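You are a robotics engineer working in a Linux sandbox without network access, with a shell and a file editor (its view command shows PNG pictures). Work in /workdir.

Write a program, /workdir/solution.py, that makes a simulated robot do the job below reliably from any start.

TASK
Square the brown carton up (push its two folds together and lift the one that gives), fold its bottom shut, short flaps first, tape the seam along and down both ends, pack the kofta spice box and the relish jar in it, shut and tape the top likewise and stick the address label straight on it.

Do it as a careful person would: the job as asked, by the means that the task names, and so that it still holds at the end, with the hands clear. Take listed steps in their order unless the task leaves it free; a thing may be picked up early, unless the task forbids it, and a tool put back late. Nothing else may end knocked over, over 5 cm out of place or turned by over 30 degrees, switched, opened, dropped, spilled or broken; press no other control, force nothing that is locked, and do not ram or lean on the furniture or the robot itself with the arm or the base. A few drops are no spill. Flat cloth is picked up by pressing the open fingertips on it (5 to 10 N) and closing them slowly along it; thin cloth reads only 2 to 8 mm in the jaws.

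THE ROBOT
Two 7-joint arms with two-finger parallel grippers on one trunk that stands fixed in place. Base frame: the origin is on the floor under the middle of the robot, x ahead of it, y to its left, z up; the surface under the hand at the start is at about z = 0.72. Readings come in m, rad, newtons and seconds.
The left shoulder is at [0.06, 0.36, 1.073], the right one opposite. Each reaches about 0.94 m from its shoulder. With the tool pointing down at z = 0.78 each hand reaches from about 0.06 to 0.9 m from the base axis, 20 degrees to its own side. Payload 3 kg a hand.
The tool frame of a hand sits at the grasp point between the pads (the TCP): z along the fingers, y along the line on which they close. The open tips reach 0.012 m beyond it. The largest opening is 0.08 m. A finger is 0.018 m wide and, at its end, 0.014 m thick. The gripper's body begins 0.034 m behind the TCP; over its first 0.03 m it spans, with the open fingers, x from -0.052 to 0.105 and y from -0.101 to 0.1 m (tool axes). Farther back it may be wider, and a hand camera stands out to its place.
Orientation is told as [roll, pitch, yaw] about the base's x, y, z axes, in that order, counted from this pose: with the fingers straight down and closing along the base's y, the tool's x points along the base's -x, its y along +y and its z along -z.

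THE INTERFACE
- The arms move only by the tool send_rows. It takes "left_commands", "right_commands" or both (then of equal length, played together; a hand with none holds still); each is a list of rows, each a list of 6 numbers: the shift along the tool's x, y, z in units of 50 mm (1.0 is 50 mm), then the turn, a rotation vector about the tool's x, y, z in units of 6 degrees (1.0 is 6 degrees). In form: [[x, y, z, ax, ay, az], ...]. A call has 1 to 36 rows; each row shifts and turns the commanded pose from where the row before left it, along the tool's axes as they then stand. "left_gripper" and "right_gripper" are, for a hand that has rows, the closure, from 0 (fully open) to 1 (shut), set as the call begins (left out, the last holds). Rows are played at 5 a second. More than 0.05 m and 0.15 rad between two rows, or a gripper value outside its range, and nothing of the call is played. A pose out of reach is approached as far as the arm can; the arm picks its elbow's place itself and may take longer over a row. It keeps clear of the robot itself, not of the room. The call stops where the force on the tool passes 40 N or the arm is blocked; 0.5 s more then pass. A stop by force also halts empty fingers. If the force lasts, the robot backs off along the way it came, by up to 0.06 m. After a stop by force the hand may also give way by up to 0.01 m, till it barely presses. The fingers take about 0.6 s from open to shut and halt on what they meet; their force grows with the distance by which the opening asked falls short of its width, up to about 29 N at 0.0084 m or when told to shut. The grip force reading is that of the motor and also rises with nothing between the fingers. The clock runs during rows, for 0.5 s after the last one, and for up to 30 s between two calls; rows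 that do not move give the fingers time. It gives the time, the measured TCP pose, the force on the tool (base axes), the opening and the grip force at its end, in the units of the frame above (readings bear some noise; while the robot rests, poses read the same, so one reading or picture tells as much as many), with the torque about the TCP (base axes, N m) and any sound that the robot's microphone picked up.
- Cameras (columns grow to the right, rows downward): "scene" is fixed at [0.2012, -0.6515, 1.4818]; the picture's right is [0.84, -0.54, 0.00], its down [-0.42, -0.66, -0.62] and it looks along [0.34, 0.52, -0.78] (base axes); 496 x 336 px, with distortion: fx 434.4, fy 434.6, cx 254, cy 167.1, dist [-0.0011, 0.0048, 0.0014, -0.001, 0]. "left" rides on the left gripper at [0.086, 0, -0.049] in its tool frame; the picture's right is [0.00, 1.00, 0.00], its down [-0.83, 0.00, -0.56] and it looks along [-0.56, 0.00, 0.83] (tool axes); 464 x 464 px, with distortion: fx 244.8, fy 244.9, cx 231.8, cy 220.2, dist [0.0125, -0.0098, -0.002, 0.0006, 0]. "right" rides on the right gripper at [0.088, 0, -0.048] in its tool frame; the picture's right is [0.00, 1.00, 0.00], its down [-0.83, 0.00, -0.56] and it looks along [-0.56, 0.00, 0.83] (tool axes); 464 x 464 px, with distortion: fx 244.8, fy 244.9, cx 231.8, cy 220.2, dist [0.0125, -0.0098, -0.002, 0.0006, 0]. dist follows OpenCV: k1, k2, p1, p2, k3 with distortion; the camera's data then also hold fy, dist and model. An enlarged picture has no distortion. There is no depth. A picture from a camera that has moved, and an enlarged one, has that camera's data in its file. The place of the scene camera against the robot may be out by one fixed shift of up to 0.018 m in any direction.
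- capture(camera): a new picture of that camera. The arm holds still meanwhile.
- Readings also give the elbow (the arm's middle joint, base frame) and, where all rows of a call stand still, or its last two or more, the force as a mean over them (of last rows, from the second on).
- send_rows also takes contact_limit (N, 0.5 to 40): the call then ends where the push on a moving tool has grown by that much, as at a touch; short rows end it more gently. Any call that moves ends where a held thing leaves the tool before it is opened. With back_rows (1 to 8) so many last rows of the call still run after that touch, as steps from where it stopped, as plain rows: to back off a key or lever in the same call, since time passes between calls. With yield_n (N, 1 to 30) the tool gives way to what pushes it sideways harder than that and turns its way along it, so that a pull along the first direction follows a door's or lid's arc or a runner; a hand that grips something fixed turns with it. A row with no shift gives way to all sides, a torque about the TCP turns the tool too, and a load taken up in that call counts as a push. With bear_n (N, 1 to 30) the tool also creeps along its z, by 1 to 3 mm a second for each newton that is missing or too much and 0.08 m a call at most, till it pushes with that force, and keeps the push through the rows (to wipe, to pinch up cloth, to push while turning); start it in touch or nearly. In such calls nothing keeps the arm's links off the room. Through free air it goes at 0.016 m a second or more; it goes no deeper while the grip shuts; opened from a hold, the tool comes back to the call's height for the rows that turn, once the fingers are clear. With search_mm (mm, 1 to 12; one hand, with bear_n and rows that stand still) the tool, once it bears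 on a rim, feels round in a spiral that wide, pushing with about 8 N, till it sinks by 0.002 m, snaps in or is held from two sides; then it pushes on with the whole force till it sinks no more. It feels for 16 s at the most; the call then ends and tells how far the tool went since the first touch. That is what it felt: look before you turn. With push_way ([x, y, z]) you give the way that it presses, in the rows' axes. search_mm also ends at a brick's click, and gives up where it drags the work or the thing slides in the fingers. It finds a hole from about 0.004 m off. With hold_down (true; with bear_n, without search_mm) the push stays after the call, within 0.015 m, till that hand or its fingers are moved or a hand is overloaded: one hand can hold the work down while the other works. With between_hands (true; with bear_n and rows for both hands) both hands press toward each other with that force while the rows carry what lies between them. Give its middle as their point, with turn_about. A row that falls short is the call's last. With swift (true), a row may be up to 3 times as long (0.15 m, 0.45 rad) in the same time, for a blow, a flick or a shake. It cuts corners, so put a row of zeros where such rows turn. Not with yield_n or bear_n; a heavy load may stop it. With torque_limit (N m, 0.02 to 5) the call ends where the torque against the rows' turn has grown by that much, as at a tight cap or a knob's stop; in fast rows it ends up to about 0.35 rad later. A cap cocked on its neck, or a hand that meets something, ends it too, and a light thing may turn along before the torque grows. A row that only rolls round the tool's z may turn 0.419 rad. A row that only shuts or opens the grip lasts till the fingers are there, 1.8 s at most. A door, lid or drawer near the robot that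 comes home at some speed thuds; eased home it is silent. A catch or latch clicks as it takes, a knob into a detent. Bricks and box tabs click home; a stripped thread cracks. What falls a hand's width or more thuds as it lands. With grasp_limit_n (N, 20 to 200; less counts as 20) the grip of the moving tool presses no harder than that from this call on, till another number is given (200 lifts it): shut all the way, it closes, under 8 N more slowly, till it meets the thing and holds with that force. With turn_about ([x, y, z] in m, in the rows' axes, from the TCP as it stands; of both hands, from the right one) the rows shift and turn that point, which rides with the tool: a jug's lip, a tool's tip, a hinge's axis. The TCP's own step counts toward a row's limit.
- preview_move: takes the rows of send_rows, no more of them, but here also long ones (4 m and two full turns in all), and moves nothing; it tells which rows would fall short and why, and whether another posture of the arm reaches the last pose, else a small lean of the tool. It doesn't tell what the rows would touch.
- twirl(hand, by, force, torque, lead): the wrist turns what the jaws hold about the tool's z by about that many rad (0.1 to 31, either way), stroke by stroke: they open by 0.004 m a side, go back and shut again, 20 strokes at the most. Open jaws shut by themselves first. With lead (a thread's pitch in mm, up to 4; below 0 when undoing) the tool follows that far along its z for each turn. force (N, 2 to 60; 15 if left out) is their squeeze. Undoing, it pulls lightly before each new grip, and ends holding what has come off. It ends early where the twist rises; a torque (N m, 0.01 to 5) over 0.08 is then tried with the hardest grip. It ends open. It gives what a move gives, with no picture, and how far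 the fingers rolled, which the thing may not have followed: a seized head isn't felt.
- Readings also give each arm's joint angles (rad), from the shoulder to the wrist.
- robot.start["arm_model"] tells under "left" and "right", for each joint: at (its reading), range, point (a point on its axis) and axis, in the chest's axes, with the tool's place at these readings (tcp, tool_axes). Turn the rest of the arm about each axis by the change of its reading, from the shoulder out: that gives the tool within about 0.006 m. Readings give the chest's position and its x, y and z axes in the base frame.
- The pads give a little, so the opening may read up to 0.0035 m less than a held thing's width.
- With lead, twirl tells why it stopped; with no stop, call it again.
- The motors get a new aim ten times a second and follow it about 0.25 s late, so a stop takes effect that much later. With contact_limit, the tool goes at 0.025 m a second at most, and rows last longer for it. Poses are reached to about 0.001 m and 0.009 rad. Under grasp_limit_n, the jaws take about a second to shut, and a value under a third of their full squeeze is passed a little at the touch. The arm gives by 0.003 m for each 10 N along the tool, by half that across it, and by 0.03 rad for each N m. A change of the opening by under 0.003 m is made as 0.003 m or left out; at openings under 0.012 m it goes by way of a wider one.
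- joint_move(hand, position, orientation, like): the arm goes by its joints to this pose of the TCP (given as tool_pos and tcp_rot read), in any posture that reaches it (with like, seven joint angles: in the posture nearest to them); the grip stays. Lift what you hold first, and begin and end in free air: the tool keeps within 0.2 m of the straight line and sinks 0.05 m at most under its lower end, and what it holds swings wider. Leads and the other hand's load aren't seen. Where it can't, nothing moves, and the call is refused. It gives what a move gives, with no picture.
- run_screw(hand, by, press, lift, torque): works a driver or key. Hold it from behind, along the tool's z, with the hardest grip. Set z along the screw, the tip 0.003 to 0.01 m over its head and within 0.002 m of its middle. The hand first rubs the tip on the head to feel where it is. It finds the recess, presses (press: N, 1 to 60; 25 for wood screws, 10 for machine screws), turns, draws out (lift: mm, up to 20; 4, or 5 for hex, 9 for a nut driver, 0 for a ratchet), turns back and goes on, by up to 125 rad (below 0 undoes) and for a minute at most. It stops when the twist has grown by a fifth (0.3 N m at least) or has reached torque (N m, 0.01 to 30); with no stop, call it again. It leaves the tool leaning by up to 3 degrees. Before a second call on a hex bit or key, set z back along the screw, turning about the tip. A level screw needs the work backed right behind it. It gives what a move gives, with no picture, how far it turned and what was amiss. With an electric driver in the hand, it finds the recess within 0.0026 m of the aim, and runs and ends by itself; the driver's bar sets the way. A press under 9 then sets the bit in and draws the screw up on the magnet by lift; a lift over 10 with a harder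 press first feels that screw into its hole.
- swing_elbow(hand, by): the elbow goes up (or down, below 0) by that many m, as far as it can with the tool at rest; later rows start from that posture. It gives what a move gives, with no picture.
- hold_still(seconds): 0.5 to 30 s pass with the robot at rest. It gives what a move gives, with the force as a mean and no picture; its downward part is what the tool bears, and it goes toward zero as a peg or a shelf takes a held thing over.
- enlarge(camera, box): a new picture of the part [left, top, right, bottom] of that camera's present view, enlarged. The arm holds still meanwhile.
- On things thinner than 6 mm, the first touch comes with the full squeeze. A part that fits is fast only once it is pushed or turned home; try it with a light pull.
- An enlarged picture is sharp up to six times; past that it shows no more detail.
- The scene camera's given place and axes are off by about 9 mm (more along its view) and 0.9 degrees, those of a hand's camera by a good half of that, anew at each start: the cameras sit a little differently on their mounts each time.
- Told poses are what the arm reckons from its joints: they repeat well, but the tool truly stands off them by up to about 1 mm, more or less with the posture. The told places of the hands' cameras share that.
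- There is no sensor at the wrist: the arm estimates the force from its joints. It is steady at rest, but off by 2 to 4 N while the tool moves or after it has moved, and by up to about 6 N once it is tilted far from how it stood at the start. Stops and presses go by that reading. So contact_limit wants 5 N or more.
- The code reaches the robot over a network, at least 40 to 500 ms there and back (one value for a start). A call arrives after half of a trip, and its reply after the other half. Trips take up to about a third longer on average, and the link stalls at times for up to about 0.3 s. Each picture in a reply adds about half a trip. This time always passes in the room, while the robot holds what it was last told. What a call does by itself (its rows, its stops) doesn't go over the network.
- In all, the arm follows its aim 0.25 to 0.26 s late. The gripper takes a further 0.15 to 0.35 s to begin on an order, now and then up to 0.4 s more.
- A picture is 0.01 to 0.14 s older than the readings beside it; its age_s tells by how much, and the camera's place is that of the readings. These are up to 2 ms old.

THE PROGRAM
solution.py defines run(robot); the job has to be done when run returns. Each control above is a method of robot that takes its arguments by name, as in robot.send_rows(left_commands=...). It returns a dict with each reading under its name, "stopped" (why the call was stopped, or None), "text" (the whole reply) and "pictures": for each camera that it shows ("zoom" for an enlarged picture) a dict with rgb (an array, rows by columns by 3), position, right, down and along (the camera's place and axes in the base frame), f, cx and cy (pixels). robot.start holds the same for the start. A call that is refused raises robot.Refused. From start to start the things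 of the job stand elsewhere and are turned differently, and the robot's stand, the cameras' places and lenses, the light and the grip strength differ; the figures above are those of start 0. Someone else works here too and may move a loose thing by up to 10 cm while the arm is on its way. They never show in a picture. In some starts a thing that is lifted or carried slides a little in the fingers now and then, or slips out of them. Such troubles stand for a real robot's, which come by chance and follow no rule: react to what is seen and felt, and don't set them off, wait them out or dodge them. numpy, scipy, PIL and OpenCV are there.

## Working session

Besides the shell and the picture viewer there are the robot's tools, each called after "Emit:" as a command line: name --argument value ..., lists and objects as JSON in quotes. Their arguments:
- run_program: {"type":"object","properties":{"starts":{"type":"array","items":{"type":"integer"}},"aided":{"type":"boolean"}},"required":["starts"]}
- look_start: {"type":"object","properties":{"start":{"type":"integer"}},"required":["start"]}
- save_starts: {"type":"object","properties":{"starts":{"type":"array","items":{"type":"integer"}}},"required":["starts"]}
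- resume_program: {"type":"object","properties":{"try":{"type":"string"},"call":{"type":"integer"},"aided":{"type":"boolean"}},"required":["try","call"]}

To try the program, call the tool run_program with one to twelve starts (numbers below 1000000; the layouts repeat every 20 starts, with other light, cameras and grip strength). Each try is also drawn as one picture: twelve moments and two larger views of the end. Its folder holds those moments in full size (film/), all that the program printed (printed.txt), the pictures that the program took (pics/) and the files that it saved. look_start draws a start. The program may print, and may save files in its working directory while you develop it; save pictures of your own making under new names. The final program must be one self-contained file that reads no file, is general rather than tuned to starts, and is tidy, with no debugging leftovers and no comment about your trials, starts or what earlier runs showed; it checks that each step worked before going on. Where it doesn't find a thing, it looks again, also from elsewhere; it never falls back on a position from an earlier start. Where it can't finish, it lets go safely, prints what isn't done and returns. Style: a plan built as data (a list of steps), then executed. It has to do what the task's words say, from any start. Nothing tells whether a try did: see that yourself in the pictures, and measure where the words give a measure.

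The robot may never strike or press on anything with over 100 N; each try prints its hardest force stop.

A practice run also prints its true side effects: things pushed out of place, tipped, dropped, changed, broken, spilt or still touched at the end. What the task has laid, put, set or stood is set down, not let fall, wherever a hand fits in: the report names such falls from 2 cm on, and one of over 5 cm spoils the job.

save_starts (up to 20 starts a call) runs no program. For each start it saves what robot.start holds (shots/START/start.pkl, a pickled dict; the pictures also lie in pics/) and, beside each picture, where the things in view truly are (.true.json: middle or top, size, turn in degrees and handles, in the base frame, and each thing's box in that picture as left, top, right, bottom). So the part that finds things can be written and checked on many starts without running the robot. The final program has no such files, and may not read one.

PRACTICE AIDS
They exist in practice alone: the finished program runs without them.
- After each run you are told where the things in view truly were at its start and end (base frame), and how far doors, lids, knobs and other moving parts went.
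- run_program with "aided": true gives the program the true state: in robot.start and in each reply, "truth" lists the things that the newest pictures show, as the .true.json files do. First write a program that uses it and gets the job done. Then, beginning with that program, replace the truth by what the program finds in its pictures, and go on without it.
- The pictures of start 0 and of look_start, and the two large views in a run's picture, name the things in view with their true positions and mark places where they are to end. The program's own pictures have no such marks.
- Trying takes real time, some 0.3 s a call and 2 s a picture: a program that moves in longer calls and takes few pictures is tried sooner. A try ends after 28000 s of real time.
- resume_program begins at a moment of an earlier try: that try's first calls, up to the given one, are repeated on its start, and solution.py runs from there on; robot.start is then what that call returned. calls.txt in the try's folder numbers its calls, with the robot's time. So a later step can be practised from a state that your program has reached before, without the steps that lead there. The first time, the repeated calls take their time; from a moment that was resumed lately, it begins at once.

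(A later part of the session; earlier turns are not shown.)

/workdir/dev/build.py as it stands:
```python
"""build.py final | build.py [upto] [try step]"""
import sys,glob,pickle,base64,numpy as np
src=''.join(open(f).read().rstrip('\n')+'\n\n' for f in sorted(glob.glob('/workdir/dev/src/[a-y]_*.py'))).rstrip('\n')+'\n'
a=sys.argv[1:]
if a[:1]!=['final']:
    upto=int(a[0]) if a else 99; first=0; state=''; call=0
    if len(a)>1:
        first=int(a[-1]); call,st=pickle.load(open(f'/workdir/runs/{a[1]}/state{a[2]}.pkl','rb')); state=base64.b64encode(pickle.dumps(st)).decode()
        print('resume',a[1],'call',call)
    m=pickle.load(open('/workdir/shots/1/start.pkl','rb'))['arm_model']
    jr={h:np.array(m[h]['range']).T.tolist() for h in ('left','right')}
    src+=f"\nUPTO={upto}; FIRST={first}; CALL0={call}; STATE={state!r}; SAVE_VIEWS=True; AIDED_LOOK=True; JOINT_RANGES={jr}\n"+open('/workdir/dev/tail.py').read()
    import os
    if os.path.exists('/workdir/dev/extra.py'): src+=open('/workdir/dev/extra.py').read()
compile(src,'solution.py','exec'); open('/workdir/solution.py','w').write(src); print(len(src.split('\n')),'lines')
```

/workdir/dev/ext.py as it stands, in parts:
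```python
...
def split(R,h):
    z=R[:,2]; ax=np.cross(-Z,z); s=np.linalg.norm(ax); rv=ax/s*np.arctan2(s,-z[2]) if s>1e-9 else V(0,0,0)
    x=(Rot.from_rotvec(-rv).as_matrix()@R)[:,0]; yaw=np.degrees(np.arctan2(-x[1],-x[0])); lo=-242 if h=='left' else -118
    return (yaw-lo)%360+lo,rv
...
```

```bash
cd /workdir/dev && cat src/j_room.py src/k_erect.py
```

```text
# ---------------------------------------------------------------- steps: making room

def choose_spots(job):
    """Picks the places where the carton is squared, stood up and worked on: in reach and clear of what must stay."""
    fixed = job.blocks_besides("carton", "jar", "box")
    flat, sweep, sheet = job.carton, squaring_room(), sheet_room(Place(0, 0))

    def way_room(place):
        return clearance(placed(sheet, place), fixed)

    def for_squaring(place):
        left, right = zip(*[squaring(drifted(place, angle), angle, 0) for angle in (2, 90, 137)])
        pinches = down_to_roof(place.shifted(DRIFT), 88)
        pinches += lifted_by_roof(pinches[-1], place)
        reach = min(reach_margin("left", [*left[:2], *pinches]), reach_margin("right", right))
        support = job.table_margin(np.array([place.at(along, -HEIGHT / 2) for along in (-0.12, 0.27)])) - 0.02
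        way = max(map(way_room, corners_between(flat, place))) + 0.008
        effort = 0.03 * place.distance(flat) + 0.0003 * abs(place.yaw - flat.yaw)
        return min(clearance(placed(sweep, place), fixed), reach, support, way, 0.015) - effort

    def for_standing(place):
        reach = reach_margin("left", [stood_down(place).raised(0.05), astride_corners(place, 70, 0.025)[0]])
        support = job.table_margin(place.at()) - 0.14
        return min(clearance(placed(stand, place), fixed), reach, support, 0.025) - 0.02 * place.distance(work)

    def for_working(place):
        reach = min(reach_margin("right", taping_extremes(place, RIM_INVERTED) + taping_extremes(place, RIM_UPRIGHT)),
                    reach_margin("left", [astride_seam(place, RIM_INVERTED, 0.05).raised(0.13)]))
        support = job.table_margin(place.at()) - 0.12
        room = clearance(place.at(z=0) + rooms[place.yaw], fixed)
        handle = np.linalg.norm((place.at(-0.332) - SHOULDER["right"])[:2]) - 0.11
        packing = 0.57 - np.linalg.norm((place.at() - SHOULDER["right"])[:2])
        return min(room, reach, support, handle, packing, 0.02) - 0.0004 * place.yaw - 0.02 * abs(place.y + 0.16)

    rooms, stand = {yaw: working_room(yaw) for yaw in (15, 20, 25, 30)}, standing_room()
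    work = max((Place(*p) for p in product(np.arange(0.45, 0.6, 0.01), np.arange(-0.25, -0.07, 0.015), rooms)), key=for_working)
    upend = max((Place(x, y, -90) for x, y in product(np.arange(0.44, 0.62, 0.02), np.arange(-0.24, 0, 0.02))), key=for_standing)
    shifts = product(np.arange(-8, 9) * 0.015, np.arange(-12, 4) * 0.015, (0, np.clip(-90 - flat.yaw, -12, 12)))
    square = max((flat.shifted(*shift) for shift in shifts), key=for_squaring)
    corner = max(corners_between(flat, square), key=way_room)
    job.spots = {"flat": flat, "corner": corner, "square": square, "stand": upend, "work": work}
    job.needed = underside(sheet_room(flat, corner), placed(sweep, square), placed(stand, upend), work.at(z=0) + rooms[work.yaw])


def grasp_margin(job, name, hand, pose, blocks):
    """The room and reach that a hand has to spare when it takes the thing in that pose."""
    reach = reach_margin(hand, [pose, pose.raised(0.2)])
    margin = reach if reach < -0.01 else min(reach, 0.025, clearance(hand_points([pose], OPENING[name]), blocks))
    return margin - 0.015 * sum(pose.unlikeness(other) < 0.2 for other in job.barred)


def best_grasp(job, name, hand, poses):
    """The easiest of the poses, and its margin."""
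    margins = [grasp_margin(job, name, hand, pose, job.blocks_besides(name)) for pose in poses]
    efforts = [0.00004 * abs(twist_and_lean(hand, pose)[0] - (60 if hand == "right" else -70))
               + 0.1 * np.linalg.norm(pose.p - job.places[name].at()) for pose in poses]
    best = np.argmax(np.subtract(margins, efforts))
    return poses[best], margins[best]


def open_carton(job):
    return standing_block(job.carton if job.rim == RIM_UPRIGHT else job.spots["work"], RIM_UPRIGHT, 50)


def handy(job, name, place):
    """The margin with which the right hand can take the thing from that place when the carton stands open."""
    blocks = job.blocks_besides(name, "box", "carton") + [open_carton(job)]
    return max(grasp_margin(job, name, "right", pose, blocks) for pose in packing_grasps(name, place)[::2 if name == "jar" else 1])


def take(job, name, hand, grasps):
    """Looks at the thing from just above and shuts the fingers on it. Returns the grasp."""
    arms = job.arms
    pose, margin = best_grasp(job, name, hand, grasps(name, job.places[name]))
    require(margin > -0.008, f"the {hand} hand can't get at the {name}")
    arms.rise(hand)
    arms.fly(hand, pose.at_height(1.03), pose.raised(0.14), grip=1 - OPENING[name] / 0.08, rest=1)
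    for height in (0.06, 0.0):
        job.confirm(name, hand)
        pose = min(grasps(name, job.places[name]), key=pose.unlikeness)
        if arms.go(hand, pose.raised(height), rest=1, **({} if height else {"contact_limit": 12})):
            job.barred.append(pose)
            raise Trouble(f"the hand met something on its way down to the {name}")
    job.held = (name, hand, pose)
    arms.go(hand, grip=1, rest=4)
    del job.shapes[name]
    require(abs(arms.width(hand) - THICKNESS[name]) < 0.007, f"the {name} is not properly between the fingers")
    return pose


def still_held(job):
    name, hand, _ = job.held
    return job.arms.width(hand) > max(THICKNESS[name] - 0.007, 0.0012)


def release(job):
    (name, hand, _), job.held = job.held, None
    job.arms.go(hand, grip=1 - OPENING[name] / 0.08, rest=4)


def set_down(job, pose):
    """Lowers what is held until it stands, and lets go."""
    arms, (name, hand, _) = job.arms, job.held
    job.held = (name, hand, pose)
    if arms.aim[hand].p[2] > pose.p[2] + 0.04:
        arms.go(hand, pose.raised(0.035), step=0.03)
    with suppress(Trouble):
        arms.go(hand, pose.raised(-0.002), step=0.003, contact_limit=8)
    release(job)


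def leeway(job, blocks):
    """How far the blocks keep from the room that the carton takes until it stands."""
    return 0.05 if job.rim else clearance(job.needed, blocks)


def relocate(job, name):
    """Moves the jar or the box out of the way, if possible to where the right hand gets at it."""
    arms, others = job.arms, job.blocks_besides(name)
    fellow = job.places["box" if name == "jar" else "jar"]

    def freedom(place):
        points = np.concatenate([block.points(0.03) for block in blocks_of(name, place)])
        return min(leeway(job, blocks_of(name, place)), clearance(points, others), job.table_margin(points) - 0.005,
                   place.distance(fellow) - 0.09, 0.025)

    def releases(spot):
        turns = [turn(Z, spot.yaw - start.yaw + yaw) for yaw in range(0, 360, 60 if name == "jar" else 180)]
        return [Pose(spot.at() + T @ (grasp.p - start.at()), T @ grasp.R) for T in turns]

    def worth(spot):
        room = max(grasp_margin(job, name, hand, pose, others + [open_carton(job)]) for pose in releases(spot))
        apart = min(spot.distance(fellow), 0.16)
        return 3 * min(room, 0.012) + np.clip(handy(job, name, spot), 0, 0.02) + 0.1 * apart - 0.02 * spot.distance(start)

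    spots = [Place(*p) for p in product(np.arange(0.34, 0.72, 0.03), np.arange(0.0, 0.46, 0.03), (0,) if name == "jar" else (0, 45, 90, 135))]
    spots = [spot for spot in spots if freedom(spot) > 0.02] or [max(spots, key=freedom)]
    hand = max(HANDS, key=lambda hand: min(best_grasp(job, name, hand, moving_grasps(name, job.places[name]))[1], 0.006))
    arms.rise()
    arms.fly_both([PARK["left"] if hand == "left" else ASIDE["left"], PARK["right"]])
    grasp = take(job, name, hand, moving_grasps)
    start = job.places[name]
    spot = max(spots, key=worth)
    pose, _ = best_grasp(job, name, hand, releases(spot))
    lift = 0.095 if clearance(hand_points(glide(hand, grasp, pose), 0.08) + Z * 0.04, job.shapes["carton"]) > 0.01 else 0.21
    arms.go(hand, grasp.raised(0.008), grasp.raised(0.024), grasp.raised(lift), step=0.03)
    arms.fly(hand, pose.raised(lift), step=0.035)
    job.places[name] = spot
    set_down(job, pose)
    arms.go(hand, pose.raised(0.14), rest=1)
    job.seek(name, [job.look(hand)], near=spot)
    arms.rise(hand)


def misplaced(job, name):
    """Whether the thing stands in the way, or where it can't be taken for packing."""
    return leeway(job, job.shapes[name]) < 0.012 or handy(job, name, job.places[name]) < 0.006


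def arrange(job, name):
    """Moves the thing if it is misplaced; before the box, the jar if that stands close to it."""
    if name == "box" and misplaced(job, "box") and job.places["jar"].distance(job.places["box"]) < 0.125:
        relocate(job, "jar")
    if misplaced(job, name):
        relocate(job, name)


def room_is_clear(job):
    planned = job.spots and min(job.carton.distance(job.spots[spot]) for spot in ("flat", "square")) < 0.03
    return job.shear > 6 or planned and min(leeway(job, job.shapes[name]) for name in ("jar", "box")) > 0.006


def clear_room(job):
    """Decides where the work is to be done, and puts the jar and the box aside where needed."""
    choose_spots(job)
    arrange(job, "jar")
    arrange(job, "box")
    job.arms.fly_both([PARK[hand] for hand in HANDS])

# ---------------------------------------------------------------- steps: erecting the carton

def slide_flat(job):
    """Drags the flat carton, under the right fingertips, to where there is room to square it."""
    arms, flat, goal = job.arms, job.carton, job.spots["square"]
    way = [job.spots["corner"], goal] if flat.distance(goal) > 0.03 else [goal]

    def on_top(place, up=-0.005):
        return tip_at(place.at(0.075, 0, TABLE + 0.013 + up), hand_axes(-place.across))

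    arms.rise()
    arms.fly("right", on_top(flat, 0.2), grip=0, rest=1)
    job.confirm("carton", "right")
    arms.go("right", on_top(flat, 0.012))
    arms.go("right", on_top(flat), step=0.004, rest=1)
    arms.go("right", *map(on_top, way), step=0.01, spin=2, rest=1)
    job.note("carton", goal)
    job.find_carton()


def square_up(job):
    """Pushes the two folds together, lifts the one that gives and bends it past square, so that it stays."""
    arms, flat, start = job.arms, job.carton, job.shear
    lying = flat.shifted(DRIFT)

    def opening(angle):
        push = np.interp(angle, (4, 12, 20, 30, 45), (0.013, 0.009, 0.006, 0.004, 0.003))
        return squaring(drifted(flat, angle), angle, push, np.interp(angle, (20, 60, 85), (0, -0.001, -0.003)))

    def bearing_down(angle):
        return squaring(lying, angle, 0.003, np.interp(angle, (95, 120, 137), (-0.006, -0.003, -0.001)))[1]

    beside = squaring(flat, start, -0.008)
    arms.rise()
    arms.fly_both([pose.at_height(0.98) for pose in beside], [pose.raised(0.04) for pose in beside], grips=(0.3, 0.3), rest=1)
    values, found = fit_outline([job.look(hand) for hand in HANDS], LYING, (*flat, start), (0.01, 0.01, 5, 1), (20, 12, 7, 4))
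    require(found > 0.25 and flat.distance(Place(*values[:3])) < 0.01, "the carton is not where it was")
    require(not arms.go_both(beside, contact_limit=10), "a finger came down on the flat carton")
    job.shear = 20
    arms.go_both(opening(start), step=0.003, rest=2)
    arms.go_both(*[opening(angle) for angle in (*np.arange(3, 20, 1.5), *np.arange(21, 91, 3)) if angle > start], step=0.01)
    arms.go("right", bearing_down(84), step=0.002, rest=1)
    left = arms.aim["left"].moved(-flat.along * 0.025)
    arms.go("left", left, step=0.005)
    arms.go("left", left.moved(Z * 0.3 - flat.along * 0.05))
    arms.go("right", *map(bearing_down, np.linspace(87, 136, 17)), step=0.01, rest=2)
    arms.go("right", *[squaring(lying, angle, 0.002, 0.001)[1] for angle in np.linspace(133, 88, 12)], step=0.012)
    arms.go("right", arms.aim["right"].moved(flat.along * 0.02 + Z * 0.08))
    job.measure_lying(lying, 88)


def stand_up(job):
    """Lifts the lying carton by a flap, so that it swings bottom up, and stands it on its top flaps."""
    arms, lying = job.arms, job.carton
    above, *approach, pinch = down_to_roof(lying, job.shear)
    idle = ASIDE if yaw_of(pinch.wrist - SHOULDER["right"]) > 40 else PARK       # turns the shoulder's flat side to the left wrist
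    arms.fly_both([above, idle["right"]], grips=(0.5, 0))
    arms.go("left", *approach, pinch, step=0.02, spin=4, rest=1)
    arms.go("left", pinch.raised(0.015), grip=1, step=0.003, rest=1)
    require(arms.width("left") > 0.0012, "the fingers missed the flap")
    hanging, *righting, rest = [stood_down(job.spots["stand"], tilt) for tilt in (19, 13, 7, 2, 0)]
    job.held = ("carton", "left", rest)
    arms.go("left", *lifted_by_roof(pinch, lying), step=0.015, spin=5)
    arms.fly("left", hanging.raised(0.02), step=0.02, spin=6, rest=2)
    arms.go("left", *[pose.raised(0.002) for pose in (hanging, *righting)], step=0.007)
    set_down(job, rest)
    job.rim, job.shear = RIM_INVERTED, 77
    job.measure_standing(guess=job.spots["stand"])


def true_up(job):
    """Both hands squeeze the standing carton, which has sagged askew, square again by its sharp corners."""
    arms, corners = job.arms, partial(astride_corners, job.carton)
    ready = corners(job.shear, 0.025)
    arms.fly_both([pose.raised(0.14) for pose in ready], ready, grips=(0.68, 0.68))
    arms.go_both(*map(corners, np.linspace(job.shear, 97, 10)), step=0.005, rest=2)
    arms.go_both(corners(88), corners(88, 0.025), step=0.008)
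    job.shear = 84
    job.measure_standing()


def fold_short_flaps_together(job):
    """Both hands fold the bottom's short flaps in at once, so that their pushes cancel."""
    arms = job.arms
    flaps = job.flap(NEAR_END), job.flap(FAR_END)

    def pushing(angle, gap=0.0):
        radius = np.interp(angle, (20, 45, 90, 120), (0.06, 0.04, 0.029, 0.031))
        return [flap.on_face(angle, radius, hand_axes(flap.out, lean=55), gap=gap) for flap in flaps]

    ready = pushing(0, 0.03)
    arms.fly_both([Pose(pose.p + Z * 0.1 + flap.out * 0.03, hand_axes(flap.out, lean=30)) for pose, flap in zip(ready, flaps)],
                  ready, grips=(1, 1))
    arms.go_both(*map(pushing, np.arange(0, 121, 5)), step=0.01, rest=3)
    arms.go_both(*map(pushing, (95, 70, 40)), step=0.015)
    arms.go_both([arms.aim[hand].moved(Z * 0.05 + flap.out * 0.05) for hand, flap in zip(HANDS, flaps)])
    job.shear = 88
    job.measure_standing((0, 60, 0, 60))


def turn_to_work(job):
    """Lifts the carton by a long flap and sets it down where the tape gun can run along it."""
    arms, goal = job.arms, job.spots["work"]
    flap = max(job.flap(RIGHT_SIDE), job.flap(LEFT_SIDE), key=lambda flap: flap.out @ (Y - X))
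    pinch, rest = flap.pinch(1), Flap.of(goal, RIM_INVERTED, LEFT_SIDE, flap.angle).pinch(1)
    arms.fly_both([pinch.raised(0.07), PARK["right"]], grips=(0.6, 0))
    arms.go("left", pinch, step=0.02)
    arms.go("left", grip=1, rest=4)
    require(arms.width("left") > 0.0012, "the fingers missed the flap")
    job.held = ("carton", "left", rest)
    arms.go("left", pinch.raised(0.03), step=0.012)
    arms.fly("left", rest.raised(0.03), step=0.015, spin=5)
    set_down(job, rest)
    job.measure_standing(guess=goal)


def turn_over(job):
    """Both hands squeeze the carton and turn it upright, in two quarter turns."""
    arms, goal = job.arms, job.spots["work"]
    turns = flip_turns(job.carton, goal)
    ready = squeezing(turns[0][0], -90, -0.015)
    arms.fly_both([pose.raised(0.2) for pose in ready], ready, grips=(0.4, 0.4))
    for start, end, corner in turns:
        first, *turning, last = quarter_turn(start, end, corner)
        arms.go_both(squeezing(start, -90, -0.015))
        arms.go_both(first, step=0.006, rest=1)
        arms.go_both(*turning, step=0.018, spin=7)
        arms.go_both([pose.raised(-0.005) for pose in last], step=0.002, contact_limit=7)
        arms.go_both(squeezing(end, 0, -0.015), step=0.01)
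    job.rim = RIM_UPRIGHT
    arms.go_both(*[squeezing((goal, TABLE + up), roll, -0.025) for up, roll in ((0.09, 0), (0.12, -30), (0.15, -60), (0.18, -90), (0.32, -90))])
    job.measure_standing(OPEN, goal)
```

```bash
cd /workdir/dev && cat src/m_close.py src/p_pack.py; cat tail.py
```

```text
# ---------------------------------------------------------------- steps: flaps and tape

def fold_by_edge(job, hand, flap):
    """Takes a long flap by its edge and folds it flat; the push is mostly downward, so the carton stays put."""
    arms, start = job.arms, min(flap.angle, 55)

    def on_edge(angle, push=0.0015):
        return flap.on_edge(angle, hand_axes(flap.out, lean=np.interp(angle, (-20, 0, 60), (33, 25, 35))), push)

    arms.fly(hand, on_edge(start, -0.008).raised(0.05), on_edge(start, -0.008), grip=1, step=0.03, rest=1)
    arms.go(hand, on_edge(start), step=0.005, rest=2)
    arms.go(hand, *map(on_edge, np.arange(start + 3, 60, 3)), step=0.005)
    arms.go(hand, *[flap.on_face(angle, radius, hand_axes(flap.out, lean=38))
                    for angle, radius in ((65, 0.062), (75, 0.05), (85, 0.045), (92, 0.042))], step=0.006, rest=2)


def fold_long_flaps(job):
    """The left hand holds the short flaps down while the right folds one long flap; then it folds the other."""
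    arms, carton = job.arms, job.carton
    left, right = job.flap(LEFT_SIDE), job.flap(RIGHT_SIDE)
    holding = tip_at(carton.at(0, 0.03, job.rim - 0.008), hand_axes(carton.across, lean=12))
    arms.fly_both([holding.raised(0.14), Pose(right.hinge + right.out * 0.08 + Z * 0.17, hand_axes(right.out, lean=25))], grips=(0, 1))
    if left.angle < 25:
        arms.go("left", holding.raised(0.06), step=0.03)
        arms.go("left", holding, step=0.006, rest=2)
        fold_by_edge(job, "right", right)
        arms.go("left", holding.raised(0.04), holding.raised(0.13), step=0.02)
        fold_by_edge(job, "left", left)
    else:
        fold_by_edge(job, "left", left)
        fold_by_edge(job, "right", right)
    arms.go_both([arms.aim[hand].moved(Z * 0.09 + flap.out * 0.02) for hand, flap in zip(HANDS, (left, right))], step=0.015)
    job.measure_standing((45, 85, 45, 85))


def hold_seam(job, along):
    """The left fingers, one on each long flap, press them flat."""
    pose = astride_seam(job.carton, job.rim, along)
    job.arms.fly("left", pose.moved(Z * 0.11 + job.carton.across * 0.03), pose.raised(0.055), grip=0)
    job.arms.go("left", pose, step=0.006, rest=1)


def lay_gun_back(job, spare=0.0):
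    """Takes the gun off the carton sideways and carries it back, low over the table but for the height to spare."""
    arms, (_, _, rest) = job.arms, job.held
    start, carton = arms.aim["right"].raised(spare), job.carton
    along, across, _ = (start.p - carton.at()) @ carton.axes
    way_out = max(0, 0.15 + across)
    beside = start.moved(-carton.across * way_out - carton.along * np.clip(along, 0, way_out))
    arms.go("right", start, beside, *[pose.raised(spare) for pose in skimming(beside, rest)], step=0.035, spin=6)
    set_down(job, rest)


def tape_seam(job):
    """Runs the gun up the far end, along the seam and down the near end, cuts the tape and lays the gun back."""
    arms, carton = job.arms, job.carton
    aside = Pose(carton.at(0, 0.26, job.rim + 0.17), hand_axes(carton.across))
    wall, top = END + ROLLER_RADIUS, CARD / 2 + ROLLER_RADIUS

    def roll(*ways, **options):
        arms.go("right", *[gun_on(carton, job.rim, *way) for way in ways], **options)

    arms.fly_both([astride_seam(carton, job.rim, -0.09).moved(Z * 0.17 + carton.across * 0.06), PARK["right"]], grips=(0, None))
    grasp = take(job, "gun", "right", moving_grasps)
    job.gun_home = job.gun_home or job.places["gun"]
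    job.held = ("gun", "right", moving_grasps("gun", job.gun_home)[0])
    handle = handle_in(job.look("right"))
    above = gun_on(carton, job.rim, wall + 0.015, 0.04, 84)
    beside = above.moved(-(carton.across + carton.along) * 0.16)
    arms.go("right", grasp.raised(0.003), *skimming(grasp, beside), step=0.035, spin=6)
    hold_seam(job, -0.09)
    for pose in (beside, above):
        arms.go("right", pose, step=0.035, rest=1)
        require((np.abs(handle_in(job.look("right")) - handle) < (45, 7)).all(), "the gun has slid in the fingers")
    arms.lift_elbow("right", 0.1)

    roll((wall + 0.012, -0.06, 84), step=0.02)
    roll((wall - 0.009, -0.06, 84), (wall - 0.011, -0.04, 78), (wall - 0.013, -0.02, 74), (wall - 0.014, -0.005, 74), step=0.004, rest=1)
    roll((wall + 0.004, 0, 76), (wall, 0.021, 82), (0.102, 0.021, 85), step=0.005)
    roll((0.102, top - 0.002, 85), (0.082, top - 0.003, 85), step=0.003, rest=1)
    arms.go("left", arms.aim["left"].raised(0.08))
    arms.fly("left", aside)
    roll((0.078, top - 0.004, 60), (0.07, top - 0.005, 50), step=0.005, spin=4)
    roll((0, top - 0.005, 50), (-0.085, top - 0.005, 42), step=0.008)
    hold_seam(job, 0.05)
    roll((-0.11, top - 0.004, 40), (-0.124, top - 0.003, 40), (-0.132, 0.003, 40), (-0.132, -0.008, 40), step=0.004)
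    roll((0.006 - wall, -0.006, 38), (0.011 - wall, -0.03, 35), (0.016 - wall, -0.058, 33), step=0.005)
    arms.heard = ""
    roll((0.008 - wall, -0.058, 46), (0.001 - wall, -0.058, 57), spin=3, rest=2)
    roll((-wall - 0.02, -0.058, 50), step=0.015)
    if "snap" not in arms.heard:
        roll((-wall - 0.02, 0.05, 50), step=0.015)
    arms.go("left", arms.aim["left"].raised(0.12), step=0.03)
    lay_gun_back(job)
    job.note("gun", job.gun_home)
    job.gun_home = None
    views = job.watch(carton.at(z=job.rim), (carton.yaw + 28, carton.yaw - 140))
    job.measure_standing(SHUT, views=views)
    require(tape_shows(views, job.carton, job.rim), "the tape doesn't lie as it should")
    job.seen_done.add(job.rim)


def splay_long_flaps(job):
    """Bends the long flaps outward, to make way for the hand that packs."""
    arms = job.arms
    flaps = job.flap(LEFT_SIDE), job.flap(RIGHT_SIDE)

    def inside(angle, gap=0.0):
        return [flap.on_face(angle, 0.062, hand_axes(flap.out, lean=15), -1, gap) for flap in flaps]

    start = max(flap.angle for flap in flaps)
    arms.fly_both([pose.raised(0.06) for pose in inside(start, 0.012)], grips=(1, 1), rest=2)
    arms.go_both(inside(start, 0.012), step=0.03)
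    arms.go_both(*map(inside, np.linspace(start, -100, 11)), step=0.008, rest=1)
    arms.go_both(*map(inside, (-80, -60, -40)), step=0.025)
    job.inside = interior(job.measure_standing((-50, 0, -50, 0)), job.carton)


def fold_short_flap(job, hand, which):
    """One hand folds a short top flap in, past level, so that it springs back no farther than half way."""
    arms, flap = job.arms, job.flap(which)
    camera_way, start = job.carton.across * (1 if hand == "left" else -1), flap.angle

    def folding(angle, push=0.0015):
        R = turn(np.cross(Z, camera_way), -8) @ hand_axes(camera_way, flap.out, np.clip(90 - angle, 0, 25))
        return flap.on_edge(angle, R, push) if angle < 66 else flap.on_face(angle, np.interp(angle, (105, 120), (0.062, 0.052)), R)

    arms.fly_both([folding(start, -0.008).raised(0.07) if each == hand else PARK[each] for each in HANDS], grips=(1, 1))
    arms.go(hand, folding(start, -0.008), step=0.03, rest=1)
    arms.go(hand, folding(start), step=0.005, rest=2)
    arms.go(hand, *map(folding, np.linspace(start, 120, 40)), step=0.006, rest=2)
    arms.go(hand, *map(folding, (100, 80)), folding(50, -0.01), folding(50, -0.01).raised(0.08), step=0.02)
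    job.measure_standing(np.where(np.arange(4) == which, 62, job.flaps))


def raise_long_flaps(job):
    """Both hands stand the splayed long flaps up again."""
    arms = job.arms
    flaps = job.flap(LEFT_SIDE), job.flap(RIGHT_SIDE)

    def outside(angle, gap=0.0):
        return [flap.beside_edge(angle, gap) for flap in flaps]

    start = min(flap.angle for flap in flaps)
    arms.fly_both([pose.raised(0.1) for pose in outside(start, 0.016)], outside(start, 0.016), grips=(1, 1))
    arms.go_both(*map(outside, np.linspace(start, 5, 12)), step=0.007, rest=2)
    arms.go_both(outside(-20), outside(-40), step=0.02)
    job.measure_standing((-16, 62, -16, 62))

# ---------------------------------------------------------------- steps: packing and labelling

def now_inside(job, name):
    """Whether something new shows in the carton; it then counts as packed."""
    inside = interior(job.measure_standing(), job.carton)
    if changed_area(job.inside, inside) > 0.0005:
        job.inside = inside
        job.seen_done.add(name)
    return name in job.seen_done


def pack(job, name, side):
    """The right hand stands the thing on the carton's floor, against the long wall on that side."""
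    arms = job.arms
    arrange(job, name)
    arms.fly("left", ASIDE["left"])
    grasp = take(job, name, "right", packing_grasps)
    out = job.carton.across * side
    half = JAR_RADIUS if name == "jar" else BOX_SIZE[0] / 2
    pose = packing_grasp(name, job.carton.shifted(0, side * (WIDTH / 2 - half - 0.002)), out, FLOOR)
    inward = pose.moved(-out * 0.009)
    arms.go("right", grasp.raised(0.008), grasp.raised(0.024), grasp.raised(0.2), step=0.035)
    arms.fly("right", inward.raised(0.195), step=0.035, rest=1)
    arms.go("right", inward.raised(0.075), pose.raised(0.05), step=0.02)
    set_down(job, pose)
    arms.go("right", pose.raised(0.05), inward.raised(0.1), step=0.02)
    require(now_inside(job, name), f"the {name} is not in the carton")


def labelling_shift(job):
    """How far the shut carton is to go right and ahead, so that the left arm has room to peel and lay the label."""
    peeling = hand_points([label_pinch(job.places["label"], back) for back in (0, 0.04)], 0.036)

    def worth(shift):
        place = job.carton.shifted(shift[1], -shift[0])
        shut = Block.standing(place, (-END, END), (-SIDE, SIDE), (0, LID - TABLE))
        wrist_room = np.linalg.norm(label_held(place, -0.085, 0.034, 39).wrist - SHOULDER["right"]) - 0.225
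        room = min(wrist_room, clearance(peeling, [shut]), clearance(shut.points(), job.blocks_besides("carton")))
        return min(room, 0.02) - 0.05 * sum(shift)

    return max(product(np.arange(0, 0.09, 0.01), repeat=2), key=worth)


def push_aside(job):
    """The open left fingers push the shut carton by its left wall, then by its near end."""
    arms, carton = job.arms, job.carton
    for way, out, wall in zip(labelling_shift(job), (carton.across, -carton.along), (SIDE, END)):
        if way > 0:
            touch = Pose(carton.at(z=job.rim - 0.018) + out * (wall + 0.011), hand_axes(out, lean=8))
            ready = touch.moved(out * 0.012)
            arms.rise()
            arms.fly_both([ready.raised(0.12), PARK["right"]], (ready, None), grips=(0.15, None))
            arms.go("left", touch.moved(-out * way), step=0.005, rest=1)
            arms.go("left", ready.moved(-out * way))
            carton = Place(*(carton.at() - out * way)[:2], carton.yaw)
    job.measure_standing(SHUT, carton)


def peel_label(job):
    """The left fingers take the label by its overhanging end and peel it off the feeder."""
    arms, label = job.arms, job.places["label"]
    arms.fly_both([tip_at(label.at(-0.1, 0, 0.98), pitched(label.along, 55)), PARK["right"]], grips=(0.55, 1), rest=1)
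    label = job.seek("label", [job.look("left")], near=label)
    ready, pinch = label_pinch(label, 0.04), label_pinch(label)
    arms.fly("left", ready.raised(0.1), ready, rest=1)
    job.confirm("label", "left")
    arms.go("left", pinch, step=0.015, rest=1)
    arms.go("left", grip=1, rest=4)
    job.label_in_hand = True
    arms.go("left", *[pinch.moved(Z * up - label.along * back) for back, up in ((0.005, 0.01), (0.015, 0.03), (0.03, 0.06), (0.05, 0.12))],
            step=0.008, rest=1)
    view = job.look("left")
    job.label_in_hand = not view.share(view.white, label_faces(label)) > 0.5
    require(job.label_in_hand, "the label is still on the feeder")


def lay_label(job):
    """The left hand lays the label's free end on the lid, and lets go once the right pins it down."""
    arms, carton = job.arms, job.carton
    holding = partial(label_held, carton)

    def pinning(up):
        return touching(carton.at(0.022, LABEL_ACROSS - 0.004, LID + up), Z, hand_axes(heading(carton.yaw + 112), lean=-38))

    arms.rise("left", height=1.0)
    arms.fly("left", holding(-0.035, 0.17, 30), holding(-0.035, 0.1, 30), step=0.03, rest=2)
    arms.go("left", *[holding(*way) for way in ((-0.035, 0.06, 30), (-0.045, 0.045, 33), (-0.051, 0.03, 36), (-0.054, 0.018, 39))],
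            step=0.006, spin=3, rest=1)
    with suppress(Trouble):
        beside = pinning(0.014).moved(-carton.across * 0.12)
        arms.fly("right", beside.raised(0.12), beside, pinning(0.014))
        arms.go("right", pinning(-0.002), step=0.0015, contact_limit=8)
    arms.go("left", grip=0.9, rest=3)
    job.label_in_hand = False
    arms.go("left", holding(-0.07, 0.026, 39), holding(-0.085, 0.034, 39), step=0.006)
    arms.go("left", holding(-0.085, 0.1, 45).moved(carton.across * 0.1))
    arms.fly("left", PARK["left"])
    arms.go("right", arms.aim["right"].raised(0.06))


def press_label(job):
    """The right fingertips dab the label on: shut along its middle, then open along its sides."""
    arms, carton = job.arms, job.carton

    def dabbing(along, up):
        return tip_at(carton.at(along, LABEL_ACROSS, LID + up), hand_axes(-carton.along))

    for grip in (1, 0.52):
        arms.fly("right", dabbing(0.037, 0.06), dabbing(0.037, 0.015), grip=grip, rest=2)
        for along in np.arange(0.037, -0.06, -0.016):
            arms.go("right", dabbing(along, 0.008))
            with suppress(Trouble):
                arms.go("right", dabbing(along, -0.002), step=0.0013, rest=1, contact_limit=8)
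            arms.go("right", dabbing(along, 0.008))
        arms.go("right", dabbing(-0.059, 0.06))
    views = job.measure_standing(SHUT)
    on_lid = LABEL._replace(faces=partial(label_faces, z=LID))
    values, found = fit_outline(views, on_lid, job.carton.shifted(-0.014, LABEL_ACROSS), (0.02, 0.02, 10))
    require(found > 0.4 and abs(values[2] - job.carton.yaw) < 6, "the label doesn't lie straight on the lid")
    job.seen_done.add("label")

# ======== development tail
import os, sys, pickle, time, base64, traceback
np.set_printoptions(precision=4, suppress=True, linewidth=200)
TRUTH={}; _log=open('log.txt','w'); _st=dict(calls=CALL0,pic=0,job=None,step=0)
def log(*a): print(*a,file=_log,flush=True)
def _r(v,k=1,f='.0f'): return ' '.join('?' if x is None else format(x*k,f) for x in v)
def tcarton(full=False):
    T=TRUTH; c=T.get('brown carton')
    if not c: return ''
    f=lambda n: T.get('brown carton '+n,{}).get('now'); S=('left','right','front','back')
    w=f('left wall') or f('right wall')
    r=f"c {_r(c['centre'],1000)} y{c['yaw']:.0f} t{c['tilt']} w{_r([w])} b {_r([f(s+' bottom flap') for s in S])} t {_r([f(s+' top flap') for s in S])}".replace(' -0 ',' 0 ').replace(' -0 ',' 0 ').replace('b 90 90 90 90 ','')
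    if r==_st.get('tc') and not full: return '='
    _st['tc']=r; return r
def _where():
    out=[]; f=sys._getframe(2)
    while f and f.f_code.co_name not in ('perform','_perform'):
        if f.f_code.co_name not in ('order','follow','go','go_both','fly','fly_both','picture','look','_look','look_from','<listcomp>','<dictcomp>') : out.append(f'{f.f_code.co_name}:{f.f_lineno}')
        f=f.f_back
    return '<'.join(out[:2])
def swivel(h,o):
    R_=Rotation.from_euler('xyz',o[h+'_tcp_rot']).as_matrix()@FINGERS_DOWN; a=unit(vec(*o[h+'_tool_pos'])-R_[:,2]*.21-SHOULDER[h]); side=unit(np.cross(Z,a)); up=np.cross(a,side); e=vec(*o[h+'_elbow'])-SHOULDER[h]
    return np.degrees(np.arctan2(e@side*(1 if h=='left' else -1),e@up))
class Proxy:
    def __init__(s,robot): s._r=robot; s.start=robot.start; s.Refused=robot.Refused; s._note(robot.start)
    def _note(s,o):
        t=o.get('truth') or []
        for x in (t.get('things',[]) if isinstance(t,dict) else t): TRUTH[x['name']]=x
    def __getattr__(s,n):
        def call(**kw):
            o=getattr(s._r,n)(**kw); _st['calls']+=1; s._note(o); _st['last']=o
            if n not in ('capture','enlarge','preview_move'):
                m=f"{_st['calls']} {o['time']:.0f}s {_where()}"
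                for h in HANDS:
                    if h+'_commands' in kw or kw.get('hand')==h:
                        q=vec(*o[h+'_joint angles']); lo,hi=JR[h]; g=np.minimum(q-lo,hi-q)
                        m+=f" |{h[0].upper()} {_r(o[h+'_tool_pos'],1000)} F {_r(o[h+'_wrist_force'])} w{o[h+'_width']*1000:.1f} e{swivel(h,o):.0f}"+(f" j{g.argmin()+1}:{g.min():.2f}" if g.min()<0.3 else '')+(f' tw{q[2]:.1f}' if abs(q[2])>.7 else '')
                m+=' | '+tcarton()+' '+' '.join(l for l in o['text'].split('\n') if l.startswith('heard') or 'out of reach' in l and n!='swing_elbow')+(' STOP '+o['stopped'][:90] if o['stopped'] else '')
                J=_st['job']; H=J and J.held
                if H and H[0]!='carton':
                    g=TRUTH.get({'jar':'relish jar','box':'kofta spice box','gun':'red tape gun'}[H[0]]); h=H[1]
                    if g and g is not _st.get('lastg'):
                        _st['lastg']=g; R_=Rotation.from_euler('xyz',o[h+'_tcp_rot']).as_matrix()@FINGERS_DOWN; d=R_.T@(vec(*g['centre'])-o[h+'_tool_pos'])
                        if np.abs(d-_st.get('inhand',9)).max()>0.0025: m+=f" inhand {_r(d,1000)} t{g.get('tilt')}"; _st['inhand']=d
                for n_ in ('kofta spice box','relish jar','red tape gun','address label','label feeder','leaflet'):
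                    g=TRUTH.get(n_)
                    if g:
                        k_=n_.split()[-1]; now=vec(*g['centre']); old=_st.get(k_)
                        if old is not None and np.linalg.norm(now-old)>0.004 and not (H and H[0]==k_): m+=f" *{k_} {_r(now,1000)} y{g['yaw']:.0f} t{g.get('tilt')}"
                        _st[k_]=now
                log(m)
            return o
        return call
_lo=vec(-2.86,-1.73,-2.86,0.105,-2.86,-0.576,-3.648); JR=JOINT_RANGES
_look0=Job.look; VIEWS=[]
def _look(job,hand):
    d_=job.arms.pose(hand).p-job.arms.aim[hand].p; a_=np.degrees(Rotation.from_matrix(job.arms.pose(hand).R.T@job.arms.aim[hand].R).magnitude())
    if np.linalg.norm(d_)>.0018 or a_>.7: log(f'   drift {hand} {_r(d_,1000,".1f")} {a_:.2f}')
    v=_look0(job,hand); _st['pic']+=1; name=f"v{_st['calls']:03d}{hand[0]}"
    if SAVE_VIEWS:
        p=dict(_st['last']['pictures'][hand]); p['rgb']=cv2.imencode('.png',p['rgb'])[1]
        pickle.dump(dict(p=p,T=dict(TRUTH),mount=job.mounts[hand],grey=v.grey,free=np.packbits(v.free),pose={h:tuple(job.arms.pose(h)) for h in HANDS},where=_where()),open(name+'.pkl','wb'))
    log('   look',name,_where()); return v
Job.look=_look
_fit0=fit_outline
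def fit_outline(*a,**k):
    v,f=_fit0(*a,**k); w=_where()
    if not w.startswith(('find','refined','<genexpr>')): log('   fit',w,np.round(v,4),f'{f:.2f}')
    return v,f
def _plain(x):
    if isinstance(x,Place): return ('Place',tuple(x))
    if isinstance(x,Pose): return ('Pose',tuple(x))
    if isinstance(x,Block): return ('Block',tuple(x))
    if isinstance(x,list): return [_plain(v) for v in x]
    if isinstance(x,tuple): return ('tuple',[_plain(v) for v in x])
    if isinstance(x,dict): return {k:_plain(v) for k,v in x.items()}
    return x
def _rich(x):
    if isinstance(x,tuple) and len(x)==2 and isinstance(x[0],str): return tuple(_rich(x[1])) if x[0]=='tuple' else {'Place':Place,'Pose':Pose,'Block':Block}[x[0]](*x[1])
    if isinstance(x,list): return [_rich(v) for v in x]
    if isinstance(x,dict): return {k:_rich(v) for k,v in x.items()}
    return x
def true_place(name):
    n,d={'carton':('brown carton',0),'label':('address label',90),'jar':('relish jar',0),'box':('kofta spice box',0),'gun':('red tape gun',0),'leaflet':('leaflet',90)}.get(name,('',0))
    if n not in TRUTH: return None
    g=TRUTH[n]; p=Place(*g['centre'][:2],g['yaw']+d)
    if name=='carton' and g['centre'][2]>0.76:
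        w=TRUTH.get(n+' left wall',TRUTH.get(n+' right wall',{})).get('now',90); s=1 if g['centre'][2]>0.81 else -1
        return p.shifted(0.075*cos(w),s*(0.0018+0.075*sin(w)))
    return p.shifted(-0.0965) if name=='leaflet' else p
def errs(job):
    s=''
    for name,p in job.places.items():
        t=true_place(name)
        if t is None: s+=f' {name}=({p.x:.3f},{p.y:.3f},{p.yaw:.0f})'; continue
        d=p.axes.T@(p.at()-t.at())*1000; s+=f' {name}=({p.x:.3f},{p.y:.3f},{p.yaw:.0f})[{d[0]:.0f},{d[1]:.0f}'+('' if name=='jar' else f',{wrap(p.yaw-t.yaw,180):.0f}')+']'
    return s
_perform0=perform
def _perform(job,step):
    k=FULL.index(step)
    _st['job']=job; t0=time.process_time(); log(f"== {k} {step.name} (call {_st['calls']})")
    pickle.dump((_st['calls'],_plain(dict({a:b for a,b in job.__dict__.items() if a!='arms'},aim=job.arms.aim))),open(f'state{k}.pkl' if not os.path.exists(f'state{k}.pkl') else f'state{k}_{_st["calls"]}.pkl','wb'))
    if k>=UPTO: raise Trouble('end of the practice')
    def action(job):
        try: return step.action(job)
        except Exception as e:
            log('!! TROUBLE',repr(e)[:200],traceback.extract_tb(e.__traceback__)[-1].lineno)
            if not isinstance(e,Trouble): log(traceback.format_exc())
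            raise
    try: _perform0(job,step._replace(action=action))
    finally:
        if AIDED_LOOK and TRUTH: job.arms.robot.capture(camera='scene')
        log(f'   cpu {time.process_time()-t0:.0f}s',errs(job),f'sh {job.shear:.0f} fl',_r(job.flaps),'|',tcarton(True)); pickle.dump(TRUTH,open(f'truth{k}.pkl','wb'))
perform=_perform; FULL=list(PLAN)
if STATE:
    _init0=Job.__init__
    def _init(job,robot):
        _init0(job,robot); st=_rich(pickle.loads(base64.b64decode(STATE))); job.arms.aim=st.pop('aim'); job.__dict__.update(st)
    Job.__init__=_init
    PLAN=[s_._replace(done=lambda job,d=s_.done: _st['job'] is None or d(job)) if k_<FIRST else s_ for k_,s_ in enumerate(PLAN)]; FULL=PLAN
_run0=run; _print=print
def run(robot):
    globals()['print']=lambda *a,**k: _print(*a,**k) if k else _print(' '.join(map(str,a))[:110])
    try: _run0(Proxy(robot))
    except Exception as e: _print('CRASH',repr(e)[:150]); log(traceback.format_exc())
_grip0=handle_in
def handle_in(view):
    job=_st['job']
    if TRUTH: job.arms.robot.capture(camera='scene')
    g=TRUTH.get('red tape gun'); P=job.arms.pose('right'); r=_grip0(view)
    log('   handle',_r(r),'grip',job.arms.reply['right_finger_force'],*(('gun in hand',_r(P.R.T@(vec(*g['centre'])-P.p),1000,'.1f'),'tilt',g.get('tilt')) if g else ()))
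    return r
_share0=View.share
def _share(*a):
    r=_share0(*a); log(f'   share {r:.2f}'); return r
View.share=_share
_tape0=tape_shows
def tape_shows(*a):
    r=_tape0(*a); log('   tape_shows',r); return r
_area0=changed_area
def changed_area(*a):
    r=_area0(*a); log(f'   changed area {r*1e4:.1f} cm2'); return r
```

```bash
cd /workdir/dev && python build.py final && python - <<'E'
import ast,collections,re
s=open('/workdir/solution.py').read(); t=ast.parse(s)
defs=[]
for n in ast.walk(t):
    if isinstance(n,(ast.FunctionDef,ast.ClassDef)): defs.append(n.name)
for n in t.body:
    if isinstance(n,ast.Assign):
        for x in ast.walk(n):
            if isinstance(x,ast.Name) and isinstance(x.ctx,ast.Store): defs.append(x.id)
    if isinstance(n,(ast.Import,ast.ImportFrom)): defs+= [a.asname or a.name for a in n.names]
use=collections.Counter()
for n in ast.walk(t):
    if isinstance(n,ast.Name) and isinstance(n.ctx,ast.Load): use[n.id]+=1
    if isinstance(n,ast.Attribute) and isinstance(n.ctx,ast.Load): use[n.attr]+=1
print('unused:',[d for d in defs if not use[d]])
# unused locals / params
for f in ast.walk(t):
    if isinstance(f,ast.FunctionDef):
        st={x.id for x in ast.walk(f) if isinstance(x,ast.Name) and isinstance(x.ctx,ast.Store)}|{a.arg for a in f.args.args}
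        ld={x.id for x in ast.walk(f) if isinstance(x,ast.Name) and isinstance(x.ctx,ast.Load)}
        u=st-ld-{'_','self','cls'}
        if u: print(f.name,u)
# attributes stored but not read
sa={n.attr for n in ast.walk(t) if isinstance(n,ast.Attribute) and isinstance(n.ctx,ast.Store)}
print([a for a in sa if not use[a]])
print(max(map(len,s.split('\n'))), sum(len(l)>130 for l in s.split('\n')))
for i,l in enumerate(s.split('\n')):
    if len(l)>130: print(i+1,len(l),l[:80])
print(re.findall(r'(?i).*\b(trial|debug|earlier run|start \d|tuned|todo)\b.*',s))
E
python -m pyflakes /workdir/solution.py 2>&1 | head; cat ed.py; cat sm.py
```

```text
1983 lines
unused: ['run', '__init__', '__init__', '__init__', '__init__', 'force', '__init__', 'ROLL_RADIUS']
[]
144 14
537 131         return ([Block.standing(roll.shifted(0, 0, yaw), (-0.054, 0.054), (-0.02
538 139                 + [Block.standing(place, *GUN_HANDLE[:2], (0, 0.045)), Block.sta
772 132             self.order("send_rows", **{hand + "_commands": own[first:first + 36]
832 133 ASKEW = turn(Y, -14)                                             # keeps the lef
959 136     return [pose.raised(TABLE + gap - min(block.points(1)[:, 2].min() for block 
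1334 131     return max(grasp_margin(job, name, "right", pose, blocks) for pose in packin
1402 142     spots = [Place(*p) for p in product(np.arange(0.34, 0.72, 0.03), np.arange(0
1502 131     idle = ASIDE if yaw_of(pinch.wrist - SHOULDER["right"]) > 40 else PARK      
1577 144     arms.go_both(*[squeezing((goal, TABLE + up), roll, -0.025) for up, roll in (
1602 135     arms.fly_both([holding.raised(0.14), Pose(right.hinge + right.out * 0.08 + Z
1658 137     roll((wall - 0.009, -0.06, 84), (wall - 0.011, -0.04, 78), (wall - 0.013, -0
1706 131         return flap.on_edge(angle, R, push) if angle < 66 else flap.on_face(angl
1800 139     arms.go("left", *[pinch.moved(Z * up - label.along * back) for back, up in (
1817 131     arms.go("left", *[holding(*way) for way in ((-0.035, 0.06, 30), (-0.045, 0.0
['trial', 'trial', 'trial', 'trial']
python3.13: No module named pyflakes
def rep(f,a,b,n=1):
    p='/workdir/dev/src/'+f.removesuffix('.py')+'.py'; s=open(p).read(); assert s.count(a)>=1,(f,a); open(p,'w').write(s.replace(a,b) if n==0 else s.replace(a,b,n))
def fn(f,name,new):
    """replace top-level function/class or method `name` by text `new`"""
    import re
    p='/workdir/dev/src/'+f.removesuffix('.py')+'.py'; s=open(p).read(); m=re.search(r'^( *)(def|class) '+name+r'\b',s,re.M); ind=m.group(1)
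    e=re.compile(r'\n\n+(?= {0,%d}\S)'%len(ind)).search(s,m.end()); end=e.start() if e else len(s.rstrip('\n'))
    if not new.strip(): s=s[:m.start()]+s[e.end():] if e else s[:m.start()].rstrip('\n')+'\n'
    else: s=s[:m.start()]+new.strip('\n')+s[end:]
    open(p,'w').write(s)
"""sm.py RUN [-v]: one paragraph per start of a batch"""
import sys,glob,re,os
pat=sys.argv[1] if len(sys.argv)>1 and sys.argv[1][0]!='-' else sorted(os.path.basename(d)[:3] for d in glob.glob('/workdir/runs/*_start*'))[-1]
for d in sorted(glob.glob(f'/workdir/runs/{pat}_start*'),key=lambda d:int(d.split('start')[1])):
    if not os.path.exists(d+'/log.txt'): print(d,'no log'); continue
    L=open(d+'/log.txt').read().split('\n'); k=-1; out=[]; jm={}; fm={}; st=''; ends={}
    for l in L:
        if l.startswith('== '): k=int(l.split()[1])
        m=re.match(r'(\d+) (\d+)s (\S*)',l); w=m and m.group(3).split('<')[0]
        if m:
            for h,f,j in re.findall(r'\|([LR]) \S+ \S+ \S+ F (\S+ \S+ \S+) w\S+ e\S+( j\d:\S+)?',l):
                if j and float(j.split(':')[1])<.04: jm[(k,h,j[1:3])]=w
                F=sum(float(x)**2 for x in f.split())**.5
                if F>(36 if k==3 else 26): fm[(k,h)]=max(fm.get((k,h),(0,)),(round(F),w))
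            if 'STOP' in l and 'as much as was' not in l: out.append(f'{k}/{m.group(1)} {w} STOP '+l.split('hand): ')[-1][:45])
            if 'reach' in l: out.append(f'{k}/{m.group(1)} {w} reach')
            if 'thud' in l: out.append(f'{k}/{m.group(1)} {w} thud')
            for s in re.findall(r'\*(\w+) (\S+ \S+ \S+ y\S+ t\S+)',l):
                if not (s[0] in('jar','box') and k>(11 if s[0]=="box" else 12) or s[0]=='label' and k>=19): out.append(f'{k}/{m.group(1)} {w} *{s[0]} {s[1]}')
        if l.startswith('!!'): out.append(f'{k} '+l[12:110])
        if l.startswith('   cpu'): ends[k]=l.split('| ')[-1]
    print(os.path.basename(d),'last',k,'|',ends.get(max(ends),'') if ends else '')
    if '-v' in sys.argv: print('    '+' / '.join(f"{a}:{re.sub(r'^c \S+ \S+ \S+ y\S+ t\S+ ','',b)}" for a,b in ends.items() if a in (3,4,5,6,8,9,11,14,15,16,17,18)))
    for o in out[:14]: print('    ',o)
    if jm or fm: print('     limits',' '.join(f'{a}{b}{c}@{w}' for (a,b,c),w in jm.items()),'forces',' '.join(f'{a}{b}{v[0]}@{v[1]}' for (a,b),v in fm.items()))
```

```bash
cd /workdir; grep -n "raised(0.008)\|raised(0.003)" dev/src/*.py; grep -l "raised(0.008)" dev/e*.py
```

```text
dev/src/j_room.py:147:    arms.go(hand, grasp.raised(0.008), grasp.raised(0.024), grasp.raised(lift), step=0.03)
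dev/src/m_close.py:71:    arms.go("right", grasp.raised(0.003), *skimming(grasp, beside), step=0.035, spin=6)
dev/src/p_pack.py:23:    arms.go("right", grasp.raised(0.008), grasp.raised(0.024), grasp.raised(0.2), step=0.035)
dev/e1.py
dev/e3.py
```

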